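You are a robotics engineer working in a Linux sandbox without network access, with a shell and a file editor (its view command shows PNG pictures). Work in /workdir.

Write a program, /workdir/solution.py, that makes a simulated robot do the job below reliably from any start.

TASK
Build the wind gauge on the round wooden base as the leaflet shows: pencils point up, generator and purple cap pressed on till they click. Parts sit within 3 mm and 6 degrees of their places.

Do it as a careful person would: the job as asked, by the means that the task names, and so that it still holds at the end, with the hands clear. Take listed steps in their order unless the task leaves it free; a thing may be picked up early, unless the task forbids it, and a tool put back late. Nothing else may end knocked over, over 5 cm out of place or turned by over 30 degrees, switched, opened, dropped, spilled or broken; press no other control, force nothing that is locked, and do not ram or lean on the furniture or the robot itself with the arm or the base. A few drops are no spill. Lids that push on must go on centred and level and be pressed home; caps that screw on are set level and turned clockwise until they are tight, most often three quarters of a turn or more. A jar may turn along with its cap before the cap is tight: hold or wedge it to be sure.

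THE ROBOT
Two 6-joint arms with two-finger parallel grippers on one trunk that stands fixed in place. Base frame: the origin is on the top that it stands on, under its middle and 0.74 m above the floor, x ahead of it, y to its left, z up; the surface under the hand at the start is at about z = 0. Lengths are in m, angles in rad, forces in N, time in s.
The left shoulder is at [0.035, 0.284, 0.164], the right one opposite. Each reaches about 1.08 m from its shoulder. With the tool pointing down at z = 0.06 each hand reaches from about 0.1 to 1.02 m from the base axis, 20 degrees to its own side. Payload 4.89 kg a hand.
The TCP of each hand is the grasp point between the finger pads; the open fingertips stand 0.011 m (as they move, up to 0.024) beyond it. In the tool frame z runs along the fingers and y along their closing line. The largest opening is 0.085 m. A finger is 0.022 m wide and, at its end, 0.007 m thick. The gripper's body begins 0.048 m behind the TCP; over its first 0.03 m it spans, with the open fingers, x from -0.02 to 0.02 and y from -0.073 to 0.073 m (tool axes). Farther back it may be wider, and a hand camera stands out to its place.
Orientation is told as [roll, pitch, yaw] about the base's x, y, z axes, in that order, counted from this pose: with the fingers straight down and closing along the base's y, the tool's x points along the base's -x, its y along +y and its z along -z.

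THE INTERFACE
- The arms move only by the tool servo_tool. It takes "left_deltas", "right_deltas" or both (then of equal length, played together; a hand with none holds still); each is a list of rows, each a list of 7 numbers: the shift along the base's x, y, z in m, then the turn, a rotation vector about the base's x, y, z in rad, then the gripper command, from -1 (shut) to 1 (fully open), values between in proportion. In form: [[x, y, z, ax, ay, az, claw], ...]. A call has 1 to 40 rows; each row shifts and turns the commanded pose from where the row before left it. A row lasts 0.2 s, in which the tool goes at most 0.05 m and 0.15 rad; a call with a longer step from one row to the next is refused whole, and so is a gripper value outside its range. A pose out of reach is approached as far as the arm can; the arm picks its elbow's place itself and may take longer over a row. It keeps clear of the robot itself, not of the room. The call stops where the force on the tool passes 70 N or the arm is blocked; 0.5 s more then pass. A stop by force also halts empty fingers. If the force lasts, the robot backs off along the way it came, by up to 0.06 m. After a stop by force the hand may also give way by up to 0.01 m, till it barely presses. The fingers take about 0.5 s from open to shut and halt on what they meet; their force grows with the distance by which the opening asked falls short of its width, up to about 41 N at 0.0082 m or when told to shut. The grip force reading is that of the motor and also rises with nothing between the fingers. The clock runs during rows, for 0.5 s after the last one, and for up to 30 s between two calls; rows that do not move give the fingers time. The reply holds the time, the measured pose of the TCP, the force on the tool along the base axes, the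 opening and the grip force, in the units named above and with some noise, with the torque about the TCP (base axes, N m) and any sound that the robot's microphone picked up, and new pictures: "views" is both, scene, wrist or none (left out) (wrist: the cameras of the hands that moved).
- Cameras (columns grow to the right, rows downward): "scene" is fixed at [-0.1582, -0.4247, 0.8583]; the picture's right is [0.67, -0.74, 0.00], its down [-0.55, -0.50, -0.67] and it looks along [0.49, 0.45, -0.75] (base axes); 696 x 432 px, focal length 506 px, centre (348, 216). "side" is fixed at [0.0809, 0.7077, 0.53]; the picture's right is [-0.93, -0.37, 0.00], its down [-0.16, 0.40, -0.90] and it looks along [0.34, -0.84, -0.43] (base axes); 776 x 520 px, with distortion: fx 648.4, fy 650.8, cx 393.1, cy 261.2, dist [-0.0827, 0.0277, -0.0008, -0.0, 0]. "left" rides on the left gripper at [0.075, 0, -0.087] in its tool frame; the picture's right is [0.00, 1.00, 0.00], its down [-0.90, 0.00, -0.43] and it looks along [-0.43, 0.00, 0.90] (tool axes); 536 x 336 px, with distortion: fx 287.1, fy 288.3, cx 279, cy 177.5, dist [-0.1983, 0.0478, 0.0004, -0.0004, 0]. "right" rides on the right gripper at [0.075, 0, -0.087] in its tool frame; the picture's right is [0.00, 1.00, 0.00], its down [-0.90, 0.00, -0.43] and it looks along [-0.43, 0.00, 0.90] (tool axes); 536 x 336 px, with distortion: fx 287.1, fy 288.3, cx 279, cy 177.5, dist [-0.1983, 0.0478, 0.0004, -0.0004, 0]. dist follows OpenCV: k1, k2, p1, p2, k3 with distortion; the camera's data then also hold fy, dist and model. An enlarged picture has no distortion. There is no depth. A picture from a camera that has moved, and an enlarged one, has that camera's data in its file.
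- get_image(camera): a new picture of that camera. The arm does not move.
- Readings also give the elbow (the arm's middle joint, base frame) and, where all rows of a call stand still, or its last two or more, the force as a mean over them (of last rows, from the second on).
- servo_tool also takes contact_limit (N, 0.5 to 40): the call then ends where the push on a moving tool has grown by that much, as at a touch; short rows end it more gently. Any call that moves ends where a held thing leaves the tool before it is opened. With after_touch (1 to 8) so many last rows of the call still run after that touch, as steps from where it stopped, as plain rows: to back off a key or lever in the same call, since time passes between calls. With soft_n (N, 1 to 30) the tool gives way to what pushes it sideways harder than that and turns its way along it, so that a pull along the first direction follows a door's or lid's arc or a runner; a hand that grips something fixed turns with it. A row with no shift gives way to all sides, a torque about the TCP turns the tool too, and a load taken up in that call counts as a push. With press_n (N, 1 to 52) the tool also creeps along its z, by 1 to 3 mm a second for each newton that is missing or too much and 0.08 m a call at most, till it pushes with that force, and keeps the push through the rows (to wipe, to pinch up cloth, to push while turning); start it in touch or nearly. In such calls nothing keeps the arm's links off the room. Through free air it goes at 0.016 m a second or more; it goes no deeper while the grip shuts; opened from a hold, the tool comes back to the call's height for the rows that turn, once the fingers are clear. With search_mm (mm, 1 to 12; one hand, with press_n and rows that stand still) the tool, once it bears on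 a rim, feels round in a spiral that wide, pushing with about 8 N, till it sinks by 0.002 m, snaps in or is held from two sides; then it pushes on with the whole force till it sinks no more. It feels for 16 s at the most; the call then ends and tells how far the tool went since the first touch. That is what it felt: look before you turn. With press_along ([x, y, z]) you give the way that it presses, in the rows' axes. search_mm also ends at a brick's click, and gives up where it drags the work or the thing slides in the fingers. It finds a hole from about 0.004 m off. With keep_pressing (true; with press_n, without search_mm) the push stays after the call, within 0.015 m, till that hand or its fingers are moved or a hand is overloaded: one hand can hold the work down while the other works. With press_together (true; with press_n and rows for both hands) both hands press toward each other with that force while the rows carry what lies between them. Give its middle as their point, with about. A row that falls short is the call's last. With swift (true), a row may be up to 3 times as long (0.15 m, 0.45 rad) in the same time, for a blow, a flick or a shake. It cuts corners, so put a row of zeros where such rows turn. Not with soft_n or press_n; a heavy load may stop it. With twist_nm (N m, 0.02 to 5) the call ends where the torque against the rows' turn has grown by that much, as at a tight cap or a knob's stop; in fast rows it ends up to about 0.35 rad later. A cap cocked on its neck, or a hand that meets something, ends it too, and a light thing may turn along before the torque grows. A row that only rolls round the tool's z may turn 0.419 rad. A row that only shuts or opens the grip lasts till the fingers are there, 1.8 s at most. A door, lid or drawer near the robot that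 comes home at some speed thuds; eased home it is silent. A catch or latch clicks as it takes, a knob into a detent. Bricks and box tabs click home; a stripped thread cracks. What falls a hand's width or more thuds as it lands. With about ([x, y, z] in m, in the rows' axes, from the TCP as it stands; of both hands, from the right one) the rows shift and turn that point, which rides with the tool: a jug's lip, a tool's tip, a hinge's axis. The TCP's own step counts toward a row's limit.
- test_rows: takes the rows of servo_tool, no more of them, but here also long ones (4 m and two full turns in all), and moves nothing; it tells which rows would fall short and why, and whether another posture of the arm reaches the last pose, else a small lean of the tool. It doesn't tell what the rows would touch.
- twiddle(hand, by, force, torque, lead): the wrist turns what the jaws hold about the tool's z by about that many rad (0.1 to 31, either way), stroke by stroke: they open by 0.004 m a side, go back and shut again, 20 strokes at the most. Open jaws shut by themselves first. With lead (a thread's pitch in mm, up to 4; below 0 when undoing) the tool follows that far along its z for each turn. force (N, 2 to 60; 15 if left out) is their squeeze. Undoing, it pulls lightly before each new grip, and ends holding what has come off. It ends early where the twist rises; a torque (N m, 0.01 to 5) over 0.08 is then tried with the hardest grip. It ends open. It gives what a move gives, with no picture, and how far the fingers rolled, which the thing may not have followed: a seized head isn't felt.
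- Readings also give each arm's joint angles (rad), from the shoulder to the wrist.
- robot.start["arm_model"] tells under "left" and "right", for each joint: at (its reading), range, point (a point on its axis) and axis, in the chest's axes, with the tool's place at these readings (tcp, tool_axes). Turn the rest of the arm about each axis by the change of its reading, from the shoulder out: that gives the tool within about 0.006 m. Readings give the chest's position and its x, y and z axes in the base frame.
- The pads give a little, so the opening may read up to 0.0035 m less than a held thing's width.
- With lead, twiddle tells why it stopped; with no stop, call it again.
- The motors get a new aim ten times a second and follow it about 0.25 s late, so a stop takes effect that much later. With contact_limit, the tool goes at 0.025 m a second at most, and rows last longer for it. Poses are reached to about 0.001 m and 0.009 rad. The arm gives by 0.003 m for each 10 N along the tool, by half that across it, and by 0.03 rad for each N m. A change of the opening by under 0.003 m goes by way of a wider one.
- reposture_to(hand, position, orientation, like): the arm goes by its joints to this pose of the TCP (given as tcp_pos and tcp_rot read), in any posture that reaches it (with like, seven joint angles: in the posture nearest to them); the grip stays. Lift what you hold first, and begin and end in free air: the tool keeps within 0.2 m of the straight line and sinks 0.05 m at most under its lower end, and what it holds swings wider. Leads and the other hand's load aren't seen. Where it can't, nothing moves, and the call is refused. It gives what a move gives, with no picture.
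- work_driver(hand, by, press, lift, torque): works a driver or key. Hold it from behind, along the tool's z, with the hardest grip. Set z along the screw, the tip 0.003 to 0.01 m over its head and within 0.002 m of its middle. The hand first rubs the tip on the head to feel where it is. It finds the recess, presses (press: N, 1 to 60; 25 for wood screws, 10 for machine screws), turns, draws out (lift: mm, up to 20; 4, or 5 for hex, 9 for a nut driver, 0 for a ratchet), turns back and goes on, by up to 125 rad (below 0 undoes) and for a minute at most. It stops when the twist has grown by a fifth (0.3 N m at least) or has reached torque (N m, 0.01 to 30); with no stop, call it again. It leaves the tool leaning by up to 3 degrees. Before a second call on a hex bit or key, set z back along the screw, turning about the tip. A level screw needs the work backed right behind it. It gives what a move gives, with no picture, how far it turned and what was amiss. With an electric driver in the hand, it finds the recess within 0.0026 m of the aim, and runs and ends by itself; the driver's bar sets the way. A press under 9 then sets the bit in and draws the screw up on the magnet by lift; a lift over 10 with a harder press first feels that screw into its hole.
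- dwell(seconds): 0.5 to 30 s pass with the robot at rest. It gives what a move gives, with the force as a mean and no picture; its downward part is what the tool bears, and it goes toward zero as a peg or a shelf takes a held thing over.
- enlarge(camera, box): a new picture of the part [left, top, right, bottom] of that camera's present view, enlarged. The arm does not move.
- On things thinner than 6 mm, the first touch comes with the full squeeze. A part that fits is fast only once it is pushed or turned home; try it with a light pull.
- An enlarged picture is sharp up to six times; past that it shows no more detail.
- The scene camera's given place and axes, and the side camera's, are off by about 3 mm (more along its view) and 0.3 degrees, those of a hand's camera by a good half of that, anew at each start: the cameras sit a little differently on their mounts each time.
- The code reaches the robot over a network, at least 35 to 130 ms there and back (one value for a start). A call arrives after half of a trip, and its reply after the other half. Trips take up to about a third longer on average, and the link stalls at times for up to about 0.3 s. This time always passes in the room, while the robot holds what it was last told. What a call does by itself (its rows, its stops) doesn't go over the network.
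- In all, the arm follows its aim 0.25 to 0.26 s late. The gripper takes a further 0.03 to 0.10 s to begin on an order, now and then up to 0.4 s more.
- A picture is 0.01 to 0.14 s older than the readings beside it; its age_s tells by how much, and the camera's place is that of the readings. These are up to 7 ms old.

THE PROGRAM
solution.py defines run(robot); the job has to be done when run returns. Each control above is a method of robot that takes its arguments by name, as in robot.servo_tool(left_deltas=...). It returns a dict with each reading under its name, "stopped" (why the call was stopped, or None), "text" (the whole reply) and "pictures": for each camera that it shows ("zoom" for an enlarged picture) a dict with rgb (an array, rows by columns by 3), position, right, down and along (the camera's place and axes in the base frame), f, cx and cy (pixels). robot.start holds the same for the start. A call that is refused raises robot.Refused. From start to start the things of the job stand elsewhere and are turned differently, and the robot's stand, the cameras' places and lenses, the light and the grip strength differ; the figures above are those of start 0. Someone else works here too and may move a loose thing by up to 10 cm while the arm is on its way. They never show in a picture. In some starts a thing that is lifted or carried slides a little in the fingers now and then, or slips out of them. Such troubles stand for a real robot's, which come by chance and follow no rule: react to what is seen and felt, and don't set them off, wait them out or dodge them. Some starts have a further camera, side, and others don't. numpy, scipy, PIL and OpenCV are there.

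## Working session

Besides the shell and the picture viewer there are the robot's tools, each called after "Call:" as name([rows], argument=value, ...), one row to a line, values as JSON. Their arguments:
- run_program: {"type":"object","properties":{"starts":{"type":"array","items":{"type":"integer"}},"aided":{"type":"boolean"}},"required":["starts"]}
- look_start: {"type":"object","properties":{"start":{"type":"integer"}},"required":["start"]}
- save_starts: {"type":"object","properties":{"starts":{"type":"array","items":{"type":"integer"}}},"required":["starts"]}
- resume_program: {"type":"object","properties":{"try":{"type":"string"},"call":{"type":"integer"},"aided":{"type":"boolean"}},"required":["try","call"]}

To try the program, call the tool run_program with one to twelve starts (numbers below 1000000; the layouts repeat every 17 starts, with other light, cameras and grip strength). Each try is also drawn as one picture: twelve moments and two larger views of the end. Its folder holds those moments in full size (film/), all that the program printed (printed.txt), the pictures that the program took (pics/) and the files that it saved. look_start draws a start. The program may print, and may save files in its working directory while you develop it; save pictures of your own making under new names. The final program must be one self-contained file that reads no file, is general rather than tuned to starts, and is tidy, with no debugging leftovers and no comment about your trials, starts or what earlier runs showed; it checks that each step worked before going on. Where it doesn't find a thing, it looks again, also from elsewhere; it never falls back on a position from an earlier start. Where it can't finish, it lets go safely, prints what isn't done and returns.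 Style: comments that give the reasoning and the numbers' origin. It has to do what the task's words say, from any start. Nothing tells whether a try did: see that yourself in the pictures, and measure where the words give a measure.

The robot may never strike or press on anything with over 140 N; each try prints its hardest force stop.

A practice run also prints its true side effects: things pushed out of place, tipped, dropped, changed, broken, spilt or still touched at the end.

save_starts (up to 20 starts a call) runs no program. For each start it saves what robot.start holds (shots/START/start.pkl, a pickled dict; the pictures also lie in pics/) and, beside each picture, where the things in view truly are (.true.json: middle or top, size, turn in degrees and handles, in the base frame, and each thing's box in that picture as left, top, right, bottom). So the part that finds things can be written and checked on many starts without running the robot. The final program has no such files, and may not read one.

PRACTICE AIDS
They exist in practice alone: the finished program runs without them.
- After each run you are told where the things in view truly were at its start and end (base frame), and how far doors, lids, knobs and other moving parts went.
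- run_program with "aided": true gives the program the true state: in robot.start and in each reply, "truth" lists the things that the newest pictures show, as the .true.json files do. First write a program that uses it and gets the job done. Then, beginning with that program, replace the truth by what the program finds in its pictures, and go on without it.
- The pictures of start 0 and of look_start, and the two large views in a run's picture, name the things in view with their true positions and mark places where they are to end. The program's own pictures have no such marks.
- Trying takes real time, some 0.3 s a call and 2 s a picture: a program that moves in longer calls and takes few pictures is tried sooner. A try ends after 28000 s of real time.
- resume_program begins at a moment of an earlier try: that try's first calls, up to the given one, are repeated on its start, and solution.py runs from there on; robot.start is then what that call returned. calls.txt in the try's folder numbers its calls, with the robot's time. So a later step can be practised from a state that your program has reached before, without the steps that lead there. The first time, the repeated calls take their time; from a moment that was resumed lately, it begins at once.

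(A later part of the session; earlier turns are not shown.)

```bash
cd /workdir; cat src/46_finding.py src/48_room.py
```

```text
# --------------------------------------------------------------------------------------------
# Finding things in pictures

def lens_pixels(lens, local):
    """Where points, given in a camera's axes, fall in its plain picture."""
    flat = local[..., :2] / np.maximum(local[..., 2:], 0.01)
    squares = np.minimum(np.sum(flat ** 2, -1, keepdims=True), 2)
    k1, k2 = lens.get("dist", (0, 0))[:2]
    return (lens["cx"], lens["cy"]) + lens["f"] * flat * (1 + k1 * squares + k2 * squares ** 2)


def ring_mean(image, inner, outer):
    """The image's mean over a ring round each cell; the radii are in cells."""
    radii = np.hypot(*np.ogrid[-outer:outer + 1, -outer:outer + 1])
    ring = (radii >= inner) & (radii <= outer)
    return cv2.filter2D(np.float32(image), -1, ring / ring.sum(), borderType=cv2.BORDER_CONSTANT)


def base_sightings(pictures):
    """Spots that look like the base from above, a wooden disc with blue on it; likeliest first."""
    cell = 3 * MM
    x, y = np.mgrid[0:0.68:cell, -0.8:0.8:cell]
    grid, total = np.dstack([x, y, np.full_like(x, 0.024)]), 0
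    for picture in pictures:
        pixels = lens_pixels(picture, carry(inverse(camera_frame(picture)), grid))
        seen = np.all((pixels > 0) & (pixels < picture["rgb"].shape[1::-1]), -1)
        if seen.any():
            rgb = sample(np.float32(picture["rgb"]), pixels)
            warmth = (rgb[..., 0] - rgb[..., 2]) / (rgb.sum(-1) + 30)
            warmth -= np.median(warmth[seen])  # most of the bench is grey or white
            wood, blue = seen & (warmth > 0.08) & (warmth < 0.4), seen & (warmth < -0.12)
            light = rgb.sum(-1) * seen
            contrast = (ring_mean(light * wood, 0, 19) / (ring_mean(wood, 0, 19) + 0.01)
                        / (ring_mean(light, 24, 30) / (ring_mean(seen, 24, 30) + 0.01) + 1))
            signs = (ring_mean(wood | blue, 0, 19) - ring_mean(wood | blue | ~seen, 24, 30),
                     ring_mean(wood, 0, 20), ring_mean(blue, 6, 17) / 0.08, (contrast - 0.9) / 0.3)
            total += np.prod(np.clip(signs, 0, 1), 0)
    peaks = (total == cv2.dilate(total, np.ones((31, 31)))) & (total > 0.1)
    return grid[peaks][np.argsort(-total[peaks])] * (1, 1, 0)


@lru_cache(None)
def aspects(kind):
    """How a part looks from all round, in steps of 15 degrees.

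    Each aspect is the turn that takes the way to the eye to z, the length of the edges that
    show, and some of their points (counted from the part's middle) and tangents.
    """
    shape, found = kind.shape, []
    for tilt in range(0, 91 if kind.reversible else 181, 15):
        count = max(1, round(24 * np.sin(tilt * DEG) / kind.sides))
        for bearing in np.arange(count) * 360 / kind.sides / count:
            rotation = swing(slanted(tilt, bearing), Z)[:3, :3]
            points, _, tangents = shape.edges(shape.middle + 0.3 * rotation[2])
            kept = distinct(points @ rotation[:2].T, tangents @ rotation[:2].T, 3 * MM)
            some = kept[np.linspace(0, len(kept) - 1, 90).astype(int)]
            found.append((rotation, len(kept), points[some] - shape.middle, tangents[some]))
    return found


def slant(rotations):
    """By how much a part's axis misses being upright or level, as it is when it rests on the flat."""
    tilts = np.arccos(np.clip(rotations[..., 2, 2], -1, 1))
    return tilts - np.round(tilts / (np.pi / 2)) * np.pi / 2


def guesses(kind, view, spot, count=5):
    """The poses, unlike each other, in which a part lying near a spot matches a picture best."""
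    radius = length(kind.shape.half)
    reach = max(0.85 * radius, 14 * MM)
    cut = Cutout(view, spot, 1.15 * radius + reach, reach / 19)
    way = unit(view.eye - spot)
    spins = swing(Z, way)[:3, :3] @ Rotation.from_rotvec(np.arange(48)[:, None] * 7.5 * DEG * Z).as_matrix()
    found = []
    for rotation, size, *vectors in aspects(kind):
        rotations = spins @ rotation
        resting = np.abs(slant(rotations)) < 10 * DEG  # these are set straight, and preferred
        rotations = Rotation.from_rotvec(unit(np.cross(rotations[:, :, 2], Z)) * (
            slant(rotations) * resting)[:, None]).as_matrix() @ rotations
        edges, tangents = (each @ rotations.transpose(0, 2, 1) for each in vectors)
        middles = spot - way * np.min(kind.shape.hull @ rotations[:, 2].T, 0)[:, None] / way[2]
        scores = cut.scores(cut.template(edges + middles[:, None], tangents), reach)
        merits = (scores.max((1, 2)) - 0.15) * size ** 0.3 * (1 + 0.1 * resting)
        found += zip(merits, rotations, middles, scores)
    poses = []
    for _, rotation, middle, scores in sorted(found, key=lambda entry: -entry[0])[:400]:
        pose = frame(rotation, middle + cut.best_shift(scores)) @ shift(*-kind.shape.middle)
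        if all(apart(kind, pose, known) > 0.3 * radius for known in poses):
            poses.append(pose)
            if len(poses) == count:
                break
    return poses


def apart(kind, pose, other_pose):
    """How far the corners of a part lie from each other in two poses."""
    corners = Thing(kind, other_pose).corners()
    return length(Thing(kind, kind.aligned(pose, other_pose)).corners() - corners).mean()


def faces_shown(thing, view, blockers):
    """The pixels of the faces that a thing turns to a camera, and the share of them that shows."""
    points = thing.points() + 0.3 * MM * thing.normals()
    points = points[np.sum(unit(view.eye - points) * thing.normals(), 1) > 0.35][::4]
    points = points[in_sight(points, view.eye, (), [thing])]
    shown = view.shows(points, blockers)
    return view.project(points[shown])[0], shown.mean()


def likeness(thing, view, blockers):
    """How well a picture bears out a thing's edges and its colour; NaN if too little of it shows."""
    pixels, share = faces_shown(thing, view, blockers)
    borne = support(thing.shape, thing.pose, [view.only(thing.colours)], blockers)[0]
    if share < 0.5 or len(borne) < 8:
        return np.nan
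    return borne.mean() * min(sample(np.float32(view.tinted(thing.colours)), pixels[None]).mean() / 0.6, 1)


def recognise(kind, colour, views, spot, world, likely=()):
    """The part near a spot, in the pose that explains the pictures best.

    The first picture is searched, and the second too if it is enlarged; the likely poses are
    tried as well. The evidence counts the edge points that are borne out, less a share of all.
    """
    views = [view.only([colour, *kind.trimmings]) for view in views]
    blockers = world.near(spot, 0.1)

    def weighed(pose, seen_in):
        part = Thing(kind, pose, colour, loose=True)
        buried = np.mean(part.points()[:, 2] < world.floor(part.points()) - 3 * MM)
        part.evidence = np.sum(np.concatenate(support(kind.shape, pose, seen_in, blockers)) - 0.35 - buried)
        return part

    found = [weighed(fit(kind.shape, pose, views, 4 * MM, stiffness((3 * MM, 3 * MM, MM), 0.05), blockers), views)
             for pose in likely]
    for view in views[:1] + [view for view in views[1:2] if view.focal > 400]:
        # One picture hardly tells the distance: take it that the part lies on the ground...
        ground = view.on_level(view.project(spot)[0], world.floor(spot))
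        rest = view.within(~view.silhouette([each for each in blockers if each.colour in shades(colour)], 0))
        parts = [weighed(fit(kind.shape, pose, [view], 5 * MM, stiffness((0.01, 0.01, MM), 0.15), blockers), [view])
                 for pose in guesses(kind, rest, ground)]
        for rank, part in enumerate(sorted(parts, key=lambda part: -part.evidence)[:3]):
            if len(views) == 1 or part.evidence < 10:
                found += [weighed(part.pose, views)] if rank == 0 else []
                break
            # ...unless the others show it further along the line of sight.
            sight = swing(Z, view.eye - part.middle)[:3, :3]
            pose = nudge(kind.shape, part.pose, views, 24 * MM, stiffness((MM, MM, 0.01), 1, sight), blockers)
            found.append(weighed(fit(kind.shape, pose, views, 4 * MM, stiffness(0.005, 0.2), blockers), views))
    return max(found, key=lambda part: part.evidence)


def strays(view, world):
    """What a wide picture shows beyond the known things, as (spot, the colours it may have)."""
    rows, columns = view.rgb.shape[:2]
    pixels = np.moveaxis(np.mgrid[1:rows + 2:3, 1:columns + 2:3][::-1], 0, -1)
    ground, scale = view.on_level(pixels, MAT_TOP), view.focal / view.eye[2]

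    def fine(mask):
        return np.kron(mask, np.ones((3, 3), bool))[:rows, :columns]

    free = np.all(np.abs(ground - world.foot) < (0.31, 0.48, 1), -1) & (view.rays(pixels)[..., 2] < -0.4)
    free[free] = view.shows(ground[free]) & (Boxes(world.furniture()).free_share(ground[free], view.eye) == 1)
    free = ~grown(~fine(free), 6)
    rims = [np.abs(world.off_mat(view.on_level(pixels, level))) < 3 * MM for level in (0, MAT_TOP / 2, MAT_TOP)]
    rim, masks = grown(fine(np.any(rims, 0)), 2), {}
    for colour in [colour for colour in KIT if colour not in GREYS]:
        known = [thing for thing in world.things if set(thing.colours) & set(shades(colour))]
        masks[colour,] = view.tinted([colour]) & free & ~view.silhouette(known, 3 * MM)
    masks["yellow",] &= ~rim  # the mat lies on a wooden board
    # The grey parts show by their edges, which are sharper than those of shadows.
    sharp, soft = (length(np.dstack(relative_slopes(cv2.GaussianBlur(view.without_lines(scale), (0, 0), blur))))
                   for blur in (0.8, 3))
    masks[GREYS] = (sharp - 1.2 * soft > 0.03) & free & ~view.silhouette(world.things, 3 * MM) & ~grown(
        np.any(list(masks.values()), 0), 3) & ~rim
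    found = []
    for colours, mask in masks.items():
        spread = 0.35 * length(KIT[colours[0]][0].shape.half) * scale
        area = cv2.GaussianBlur(np.float32(mask), (0, 0), spread) * 2 * np.pi * (spread / scale) ** 2
        least = 70e-6 if colours == GREYS else 35e-6  # a third of what the faintest part gives
        peaks = (area > least) & (area == cv2.dilate(area, np.ones((int(3 * spread),) * 2)))
        spots = view.on_level(np.argwhere(peaks)[np.argsort(-area[peaks]), ::-1], MAT_TOP + 8 * MM)
        found += [(spot, colours) for spot in spots]
    return found


# --------------------------------------------------------------------------------------------
# The room

MAT_TOP = 0.012


def block(x0, x1, y0, y1, z0, z1):
    """A box along the axes, as the pose of its middle and its half sizes."""
    return (shift((x0 + x1) / 2, (y0 + y1) / 2, (z0 + z1) / 2),
            np.array([x1 - x0, y1 - y0, z1 - z0]) / 2)


# The robot's camera mast, in the base frame; measured in the fixed cameras' pictures.
MAST = [block(-0.08, 0.08, -0.045, 0.045, 0, 0.12), block(-0.22, -0.08, -0.08, 0.08, 0.74, 0.92),
        (shift(-0.08, 0, 0.44) @ turn(Y, -13 * DEG), np.array([0.025, 0.025, 0.36]))]

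# The mat and the furniture, from the foot of the tower; measured likewise.
MAT = block(-0.14, 0.15, -0.333, 0.327, 0, MAT_TOP)
FURNITURE = [block(0.055, 0.5, -1, 1, 0.645, 0.9),          # shelf with its lamp
             block(0.055, 0.5, -0.76, -0.55, 0.44, 0.7),    # its brackets
             block(0.055, 0.5, 0.67, 0.74, 0.44, 0.7),
             block(0.405, 0.6, -1, 1, -1, 1),               # back wall
             block(-1, 1, -1, -0.745, -1, 1),               # side wall
             block(-0.145, 0.205, -0.74, -0.465, 0, 0.09),  # bin
             block(-0.155, 0.07, 0.347, 0.74, 0, 0.03),     # tray
             block(-0.13, 0.05, 0.42, 0.72, 0, 0.06),       # the cloths in it
             block(0.17, 0.4, 0.45, 0.74, 0, 0.08),         # goggles
             block(0.2, 0.4, -0.74, -0.55, 0, 0.025)]       # calculator


# Until they have been measured: where the leaflet may stand, and where parts may be.
ANY_LEAFLET = shift(0.165) @ turn(Y, 30 * DEG) @ shift(0.05, 0, 0.15), np.array([0.05, 0.36, 0.16])
ANY_PARTS = [block(-0.15, 0.2, -0.37, 0.37, 0, 0.076), block(-0.075, 0.055, 0.105, 0.125, 0, 0.1)]


class Boxes:
    """Obstacles as boxes."""

    def __init__(self, boxes):
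        self.unplace = np.array([inverse(pose) for pose, _ in boxes])
        self.halves = np.array([half for _, half in boxes])

    def offsets(self, points):
        """The points as seen from each box."""
        return (np.reshape(points, (-1, 3)) @ self.unplace[:, :3, :3].reshape(-1, 3).T
                ).reshape(*np.shape(points)[:-1], len(self.halves), 3) + self.unplace[:, :3, 3]

    def distance(self, points):
        return box_distance(self.offsets(points), self.halves).min(-1)

    def free_share(self, starts, ends):
        """What share of each straight way lies before the first box."""
        offsets = self.offsets(starts)
        enter, leave = box_crossing(offsets, self.offsets(ends) - offsets, self.halves)
        return np.where(enter < leave, enter, 1).min(-1, initial=1)


class World:
    """What is known of the bench."""

    def __init__(self):
        self.things = []
        self.foot = None     # of the tower, on the bench
        self.leaflet = ANY_LEAFLET
        self.unseen = ANY_PARTS
        self.last_seen = {}  # for each colour, where a part of it went missing

    def furnish(self, base):
        """Enter the tower's base and the fixtures, which are fixed on the mat round it."""
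        self.foot = base.pose[:3, 3] * (1, 1, 0)
        places = [(kind, x, y) for kind, y in ((HOLDER, 0.115), (PEG, 0.17)) for x in (-0.065, -0.01, 0.045)]
        places += [(STAND, -0.008, -0.112 - 0.058 * i) for i in range(4)]
        self.things = [base, Thing(STOPS, base.pose)] + [
            Thing(kind, shift(*self.foot) @ shift(x, y, MAT_TOP)) for kind, x, y in places]
        # Until a look shows otherwise, each holder counts as having its pencil.
        self.things += [Thing(PENCIL, thing.pose, loose=True) for thing in self.things if thing.kind is HOLDER]

    def loose(self, colour=None):
        return [thing for thing in self.things if thing.loose and colour in (None, thing.colour)]

    def forget(self, part):
        self.things.remove(part)
        self.last_seen[part.colour] = part.middle

    def shortage(self, colour):
        """How many of the kit's parts of a colour are not accounted for."""
        return KIT[colour][1] - sum(thing.colour == colour for thing in self.things)

    def near(self, spot, radius, without=()):
        return [thing for thing in self.things
                if thing not in without and length(thing.middle - spot) < radius + thing.radius]

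    def furniture(self):
        return MAST + [(shift(*self.foot) @ pose, half) for pose, half in (*FURNITURE, self.leaflet)]

    def boxes(self, without=()):
        return (self.furniture() + [(shift(*self.foot) @ pose, half) for pose, half in self.unseen]
                + [thing.box() for thing in self.things if thing not in without])

    def work_area(self):
        """Spots all over the mat and the free bench round it."""
        spots = self.foot + np.mgrid[-0.24:0.21:0.03, -0.375:0.39:0.03, :1].reshape(3, -1).T
        spots[:, 2] = self.heights(spots)
        return spots[spots[:, 2] <= MAT_TOP + MM]

    def free_spots(self):
        """The spots on the mat that have the most room round them."""
        spots = self.work_area()
        room = np.minimum(Boxes(self.boxes()).distance(spots + 0.01 * Z), -2 * self.off_mat(spots))
        return spots[np.argsort(-room)[:15]]

    def heights(self, spots):
        """The height of the bench, or of the mat or the low furniture on it, under the spots."""
        ground = np.reshape(spots, (-1, 3)) * (1, 1, 0)
        boxes = Boxes(self.furniture() + [(shift(*self.foot) @ MAT[0], MAT[1])])
        return 0.4 * (1 - boxes.free_share(ground + 0.4 * Z, ground))

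    def floor(self, spots):
        """The height of the mat or the bench alone under the spots."""
        return MAT_TOP * (self.off_mat(spots) < 0)

    def off_mat(self, spots):
        return box_distance((spots - self.foot - MAT[0][:3, 3])[..., :2], MAT[1][:2])

    def meeting_spots(self):
        """Places where a part may change hands: low over the mat, so that a slip does no harm."""
        spots = self.foot + np.array([(x, y, 0.13) for x in (-0.06, 0.0, 0.06)
                                      for y in (-0.26, -0.2, -0.14, 0.14, 0.2, 0.26)])
        return spots[np.argsort(np.abs(spots[:, 1]))[:12]]

    def points_near(self, spot, without=()):
        """Points on all that a hand at the spot might touch; they lie closest under the fingers."""
        ground = np.concatenate([
            np.mgrid[-reach:reach:step, -reach:reach:step, :1].reshape(3, -1).T
            for reach, step in ((0.05, 1.5 * MM), (0.2, 6 * MM))]) + spot
        ground[:, 2] = self.heights(ground)
        points = np.concatenate([ground] + [thing.points() for thing in self.near(spot, 0.2, without)])
        # Hands come from above, so the highest points matter most: keep one for each cell.
        points = points[np.argsort(-points[:, 2])]
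        cells = np.round(points / (1.5 * MM, 1.5 * MM, 4 * MM)).astype(int) @ (1 << 40, 1 << 20, 1)
        return points[np.unique(cells, return_index=True)[1]]
```

```bash
cd /workdir; cat src/50_rig.py
```

```text
# --------------------------------------------------------------------------------------------
# Moving the arms

def other(hand):
    return HANDS[hand == "left"]


def line(start, end, step=0.01):
    """Poses along the straight way from start to end, without the start."""
    way = difference(start, end)
    count = int(np.ceil(max(length(way[:3]) / step, length(way[3:]) / (4 * step), 1e-6)))
    return [moved(start, way * i / count) for i in range(1, count + 1)]


class Rig:
    """Both arms with their readings, their paths through the room and their cameras."""
    MARGIN = 0.02  # kept on the way, since the arms lag and cut corners
    LEAST = 0.004  # kept where they stop
    IDLE_OPENING = 0.044  # the widest that the balls round a hand take in

    def __init__(self, robot, world):
        self.robot, self.world, self.reading = robot, world, robot.start
        self.arms = {hand: Arm(robot.start, hand) for hand in HANDS}
        self.claws = dict.fromkeys(HANDS, 2 * self.IDLE_OPENING / FULL_OPENING - 1)
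        self.loads = dict.fromkeys(HANDS)  # (thing, its pose in the tool frame)
        self.mounts = {hand: inverse(self.pose(hand)) @ camera_frame(robot.start["pictures"][hand])
                       for hand in HANDS}
        self.mount_errors = {hand: np.eye(4) for hand in HANDS}
        self.random = np.random.default_rng(0)

    # Readings

    def pose(self, hand):
        axes = Rotation.from_euler("xyz", self.reading[hand + "_tcp_rot"]).as_matrix()
        return frame(axes @ TOOL_DOWN, self.reading[hand + "_tcp_pos"])

    def posture(self, hand):
        return np.delete(self.reading[hand + "_joint angles"], 2)

    def opening(self, hand):
        return self.reading[hand + "_opening"]

    def outline(self, hand):
        """What of an arm can hide things: its hand's pose and opening, and the balls round its links."""
        centres, radii = self.arms[hand].balls(self.posture(hand))
        return self.pose(hand), self.opening(hand), centres[0, Arm.LINKS], radii[Arm.LINKS]

    def note(self, reading):
        """Keep a reading; what the hands hold goes along with them."""
        self.reading = reading
        for hand, load in self.loads.items():
            if load:
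                load[0].pose = self.pose(hand) @ load[1]
        return reading

    def rest(self, seconds=0.5):
        return self.note(self.robot.dwell(seconds=seconds))

    def check_load(self, hand):
        """Fingers that shut all the way have lost their part: the thinnest hold is 4 mm wide."""
        if self.loads[hand] and self.opening(hand) < 1.5 * MM:
            (part, _), self.loads[hand] = self.loads[hand], None
            if not self.loads[other(hand)]:
                self.world.forget(part)
            raise Setback(f"the {part.kind.name} slipped out of the {hand} hand")

    # Plain moves

    def play(self, hand, poses, pause=0, **options):
        """Take a hand through the poses, a row for each. Tells why it stopped early, if it did."""
        poses = [self.pose(hand), *poses]
        steps = [difference(*pair) for pair in zip(poses, poses[1:])] + [np.zeros(6)] * pause
        rows = [[*map(float, step), self.claws[hand]] for step in steps]
        for first in range(0, len(rows), 40):
            self.note(self.robot.servo_tool(**{hand + "_deltas": rows[first:first + 40]}, **options))
            self.check_load(hand)
            if self.reading["stopped"] or "out of reach" in self.reading["text"]:
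                return self.reading["stopped"] or "out of reach"
        return None

    def glide(self, hand, pose, step=0.01, wait=0, **options):
        """A straight move, by so much a row, after some rows at rest.

        With soft_n the arm lands within 0.3 mm, against 1 mm without; at 30 N it never gives way.
        """
        now = self.pose(hand)
        return self.play(hand, [now] * wait + line(now, pose, step), pause=1, soft_n=30, **options)

    def feel_to(self, hand, pose, step=0.004, wait=0):
        """A slow straight move that ends at a touch. Tells whether it got there."""
        return not self.glide(hand, pose, step, wait, contact_limit=5)

    def trim(self, hand, pose, way, point, tolerance):
        """Bring a hand onto the line through a pose, until a point that rides with it is within tolerance.

        Rows that press land within 0.1 mm sideways; at 1 N the hand creeps on by 0.3 mm a row.
        """
        for _ in range(3):
            now = self.pose(hand)
            miss = carry(now @ inverse(pose), point) - point
            if length(np.cross(miss, way)) < tolerance and length(difference(now, pose)[3:]) < 0.6 * DEG:
                break
            self.play(hand, line(now, moved(pose, way * (miss @ way))), pause=1,
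                      press_n=1, press_along=list(map(float, way)))

    def press(self, hand, way, force):
        """Push along a way with a force until the hand sinks no more. Returns the sounds heard."""
        sounds = ""
        for _ in range(8):
            before = self.pose(hand)[:3, 3]
            self.play(hand, [], pause=6, press_n=force, press_along=list(map(float, way)))
            sounds += str(self.reading.get("heard", ""))
            if self.reading["stopped"] or (self.pose(hand)[:3, 3] - before) @ way < 0.3 * MM:
                break
        return sounds

    def withdraw(self, hand, way, least=0.02):
        """Move straight along a way, at least so far, until the arm is in the clear."""
        poses = [moved(self.pose(hand), way * (least + more)) for more in np.arange(8) * 0.015]
        gaps = self.clearance(hand, self.arms[hand].joints(poses), self.obstacles(), self.posture(other(hand)))
        return self.glide(hand, poses[np.argmax(np.minimum(gaps, 3 * self.LEAST))])

    def order_fingers(self, hand, opening):
        """Set the opening that the next rows ask for."""
        self.claws[hand] = float(np.clip(2 * opening / FULL_OPENING - 1, -1, 1))

    def set_fingers(self, hand, opening):
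        self.order_fingers(hand, opening)
        self.play(hand, [], pause=3)

    # Clearance

    def balls(self, hand, postures):
        """The balls round an arm and round what it holds."""
        centres, radii = self.arms[hand].balls(postures)
        if not self.loads[hand]:
            return centres, radii
        thing, held = self.loads[hand]
        middles = self.arms[hand].tool(postures) @ np.r_[carry(held, thing.shape.middle), 1]
        return (np.concatenate([centres, middles[:, None, :3]], 1),
                np.r_[radii, length(thing.shape.half)])

    def obstacles(self, without=()):
        held = [load[0] for load in self.loads.values() if load]
        return Boxes(self.world.boxes([*held, *without]))

    def clearance(self, hand, postures, obstacles, beside=None, at_work=False):
        """For each posture, the least gap to the room, the arm itself and the other arm.

        Unless the other arm's posture is given, only its base counts. A hand at work is checked
        against the room more finely elsewhere.
        """
        postures = np.reshape(postures, (-1, 6))
        gaps = np.full(len(postures), -1.0)
        valid = ~np.isnan(postures[:, 0])
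        if valid.any():
            centres, radii = self.balls(hand, postures[valid])
            bare = len(Arm.HAND_BALLS) + Arm.LINK_BALLS
            own = self.arms[hand].own_clearance(*Arm.shy(centres[:, :bare], radii[:bare]))
            # The shoulder has no choice but to swing a few millimetres over the bench's things.
            far, reach = centres[:, Arm.COLUMN.stop:], radii[Arm.COLUMN.stop:]
            room = np.minimum(obstacles.distance(far), far[..., 2] - MAT_TOP) - reach
            room[:, :Arm.SHOULDER_BALLS] += self.MARGIN
            if at_work:
                room = room[:, :bare + Arm.HAND.start - Arm.COLUMN.stop]
            near, sizes = Arm.shy(*self.balls(other(hand), self.posture(other(hand)) if beside is None else beside))
            part = Arm.COLUMN if beside is None else slice(None)
            gaps[valid] = np.min([own, room.min(1),
                                  ball_gap(Arm.shy(centres, radii), (near[:, part], sizes[part]))], 0)
        return gaps

    def standoffs(self, hand, ways, obstacles):
        """For each way, given as poses back from a hold: the first that is in the clear, and a cost."""
        postures = self.arms[hand].joints(ways).reshape(*ways.shape[:2], 6)
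        costs, found = self.strain(postures[:, 0]), np.full(len(ways), -1)
        least = self.clearance(hand, postures[:, 0], obstacles, at_work=True)
        for index in range(1, ways.shape[1]):
            smooth = np.abs(postures[:, index] - postures[:, 0]).max(1) < 1
            open_ = np.flatnonzero((found < 0) & (least > self.LEAST) & smooth)
            found[open_[self.clearance(hand, postures[open_, index], obstacles) > 2 * self.LEAST]] = index - 1
        return found, np.where(found >= 0, costs + 0.1 * found + 0.008 / np.maximum(least, 1e-6), np.inf)

    @staticmethod
    def strain(postures):
        """A cost that grows as the joints near their limits."""
        spare = np.minimum(postures - Arm.LIMITS[:, 0], Arm.LIMITS[:, 1] - postures)
        return np.nan_to_num(np.sum(0.02 / (spare + 0.01), -1), nan=np.inf)

    def sight_gap(self, hand, postures, sights, part=slice(None)):
        """For each posture, how far an arm keeps from the lines of sight (eye, spot)."""
        if not len(sights):
            return np.ones(len(postures))
        points = np.concatenate([np.linspace(eye, spot, 10)[2:] for eye, spot in sights])
        centres, radii = self.arms[hand].balls(postures)
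        return ball_gap((centres[:, part], radii[part]), (points[None], np.zeros(len(points))))

    # Paths

    def sweep(self, hand, start, end):
        """Postures on the straight way between two, and how far the hand has gone at each."""
        postures = np.linspace(start, end, int(np.abs(end - start).max() / 0.04) + 2)
        centres = self.arms[hand].balls(postures)[0]
        return postures, np.r_[0, np.cumsum(length(np.diff(centres, axis=0)).max(1))]

    def route(self, hand, start, goal, beside):
        """A clear path as a list of postures: straight, or by way of one or two others."""
        arm, obstacles = self.arms[hand], self.obstacles()
        ends = self.clearance(hand, [start, goal], obstacles, beside)
        stops = [start, goal]
        for rise, pose in itertools.product((0.04, 0.08, 0.14, 0.2), arm.tool([start, goal])):
            stops += [arm.joints(shift(z=rise) @ pose)[0], arm.joints(pose @ shift(z=-rise))[0]]
        stops += list(np.clip(np.linspace(start, goal, 60)
                              + self.random.normal(0, (0.35, 0.25, 0.25, 0.3, 0.25, 0.3), (60, 6)),
                              *Arm.LIMITS.T))
        stops = np.array(stops)
        roomy = self.clearance(hand, stops[2:], obstacles, beside) > self.MARGIN
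        stops = stops[np.r_[True, True, roomy]]

        @lru_cache(None)
        def clear(i, j):
            postures, gone = self.sweep(hand, stops[i], stops[j])
            needed = np.full(len(gone), self.MARGIN)
            if i == 0:  # a tight start or end may be left or neared by degrees
                needed = np.minimum(needed, ends[0] - 0.002 + 0.1 * gone)
            if j == 1:
                needed = np.minimum(needed, ends[1] - 0.002 + 0.1 * (gone[-1] - gone))
            return np.all(self.clearance(hand, postures, obstacles, beside) >= needed)

        ways = range(2, len(stops))
        paths = [(0, 1)] + [(0, i, 1) for i in ways] + [(0, *ij, 1) for ij in itertools.permutations(ways, 2)]
        apart = length((stops[:, None] - stops) * (1, 1, 1, 0.5, 0.5, 0.25)) + 0.05
        for path in sorted(paths, key=lambda path: sum(apart[path[:-1], path[1:]])):
            if clear.cache_info().misses > 250:
                break
            if clear(*path[:2]) and clear(*path[-2:]) and (len(path) < 4 or clear(*path[1:3])):
                return stops[list(path)]
        return None

    def follow(self, hand, path):
        """Drive along a path of postures, at up to 0.03 m and 0.12 rad a row."""
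        arm, poses = self.arms[hand], []
        for start, end in zip(path, path[1:]):
            fine = arm.tool(np.linspace(start, end, 41))
            steps = np.array([difference(*pair) for pair in zip(fine, fine[1:])])
            rows = np.r_[0, np.cumsum(np.max([length(steps[:, :3]) / 0.03, length(steps[:, 3:]) / 0.12,
                                              np.full(40, np.abs(end - start).max() / 40 / 0.13)], 0))]
            # Easing into each corner keeps the lagging arm on the path.
            marks = np.r_[np.linspace(0, max(rows[-1] - 0.4, 0), int(rows[-1]) + 2)[1:], rows[-1]]
            shares = np.interp(marks, rows, np.linspace(0, 1, 41))
            poses += list(arm.tool(start + shares[:, None] * (end - start)))
        stopped = self.play(hand, poses, pause=2)
        miss = difference(self.pose(hand), poses[-1])
        if stopped or length(miss[:3]) > 0.012 or length(miss[3:]) > 0.06:
            raise Setback(f"the {hand} arm fell short of its goal: {stopped}")

    def retreats(self, hand):
        """Postures with the hand well above the bench and pointing down, nearest first."""
        now = self.posture(hand)
        bends = (-0.6, 2.25), (-0.55, 1.85), (-0.15, 1.85), (-0.75, 1.6)
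        postures = np.array([(pan, lift, elbow, lift + elbow, np.pi / 2, now[5])
                             for pan in np.arange(-150, 76, 15) * DEG for lift, elbow in bends])
        postures = postures[self.clearance(hand, postures, self.obstacles()) > self.MARGIN]
        return postures[np.argsort(length((postures - now) * (1, 1, 1, 0.3, 0.3, 0)))]

    def aside(self, hand, busy, sights=()):
        """A posture that leaves room for the other arm's postures and its lines of sight, or None."""
        postures = np.r_[[self.posture(hand)], self.retreats(hand)]
        centres, radii = Arm.shy(*self.balls(other(hand), busy))
        gaps = ball_gap(Arm.shy(*self.balls(hand, postures)),
                        (centres.reshape(1, -1, 3), np.tile(radii, len(centres))))
        in_sight = self.sight_gap(hand, postures, sights) < 0.005
        for fit in (gaps > 1.5 * self.MARGIN) & ~in_sight, gaps > 1.5 * self.MARGIN, gaps > self.LEAST:
            if fit.any():
                return postures[np.argmax(fit)]
        return None

    def travel(self, goals, still=None):
        """Take both arms to their goal postures, one after the other. Tells whether there is a way."""
        orders = [[(hand, goals[hand]) for hand in order] for order in (list(goals), list(goals)[::-1])]
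        for (first, goal), then in list(orders):  # or one steps back while the other passes
            step_back = self.aside(first, self.sweep(then[0], self.posture(then[0]), then[1])[0][::4])
            if step_back is not None and first != still:
                orders.append([(first, step_back), then, (first, goal)])
        for order in orders:
            now, paths = {hand: self.posture(hand) for hand in HANDS}, []
            for hand, goal in order:
                if np.abs(goal - now[hand]).max() > 0.004:
                    paths.append((hand, self.route(hand, now[hand], goal, now[other(hand)])))
                    if paths[-1][1] is None:
                        break
                    now[hand] = goal
            else:
                for hand, path in paths:
                    self.follow(hand, path)
                return True
        return False

    def go(self, hand, pose, later=(), sights=()):
        """Take a hand to a pose, with the other arm out of the way of that and of the later poses."""
        postures = self.arms[hand].joints([pose, *later])
        aside = None if np.isnan(postures).any() else self.aside(other(hand), postures, sights)
        if aside is None or not self.travel({other(hand): aside, hand: postures[0]}):
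            raise Setback(f"there is no clear way for the {hand} hand")

    # Cameras

    def aim(self, hand, spot, way, distance, roll):
        """The tool pose whose camera sees the spot from that way, above the open fingers' tips."""
        sight = self.mounts[hand][:3, :3] @ unit([0, -0.22, 1])
        axes = swing(-Z, -way) @ turn(Z, roll) @ swing(TOOL_DOWN @ sight, -Z) @ frame(TOOL_DOWN)
        return shift(*(spot + distance * way)) @ axes @ shift(*-self.mounts[hand][:3, 3])

    def snap(self, hand, points=None):
        """An enlarged picture that takes in the points as far as the camera sees them, or all it sees."""
        lens = self.robot.start["pictures"][hand]
        low, high = np.zeros(2), np.array(lens["rgb"].shape[1::-1])
        if points is not None:
            pixels = lens_pixels(lens, carry(inverse(self.pose(hand) @ self.mounts[hand]), points))
            first, last = np.clip([pixels.min(0), pixels.max(0)], 0, high)
            half = np.maximum((last - first) / 2, high / 12)  # six times is the sharpest
            middle = np.clip((first + last) / 2, half, high - half)
            low, high = middle - half, middle + half
        picture = self.robot.enlarge(camera=hand, box=[round(v) for v in (*low, *high)])["pictures"]["zoom"]
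        return View(picture, hand, self.mounts[hand], self.mount_errors[hand], list(map(self.outline, HANDS)))
```

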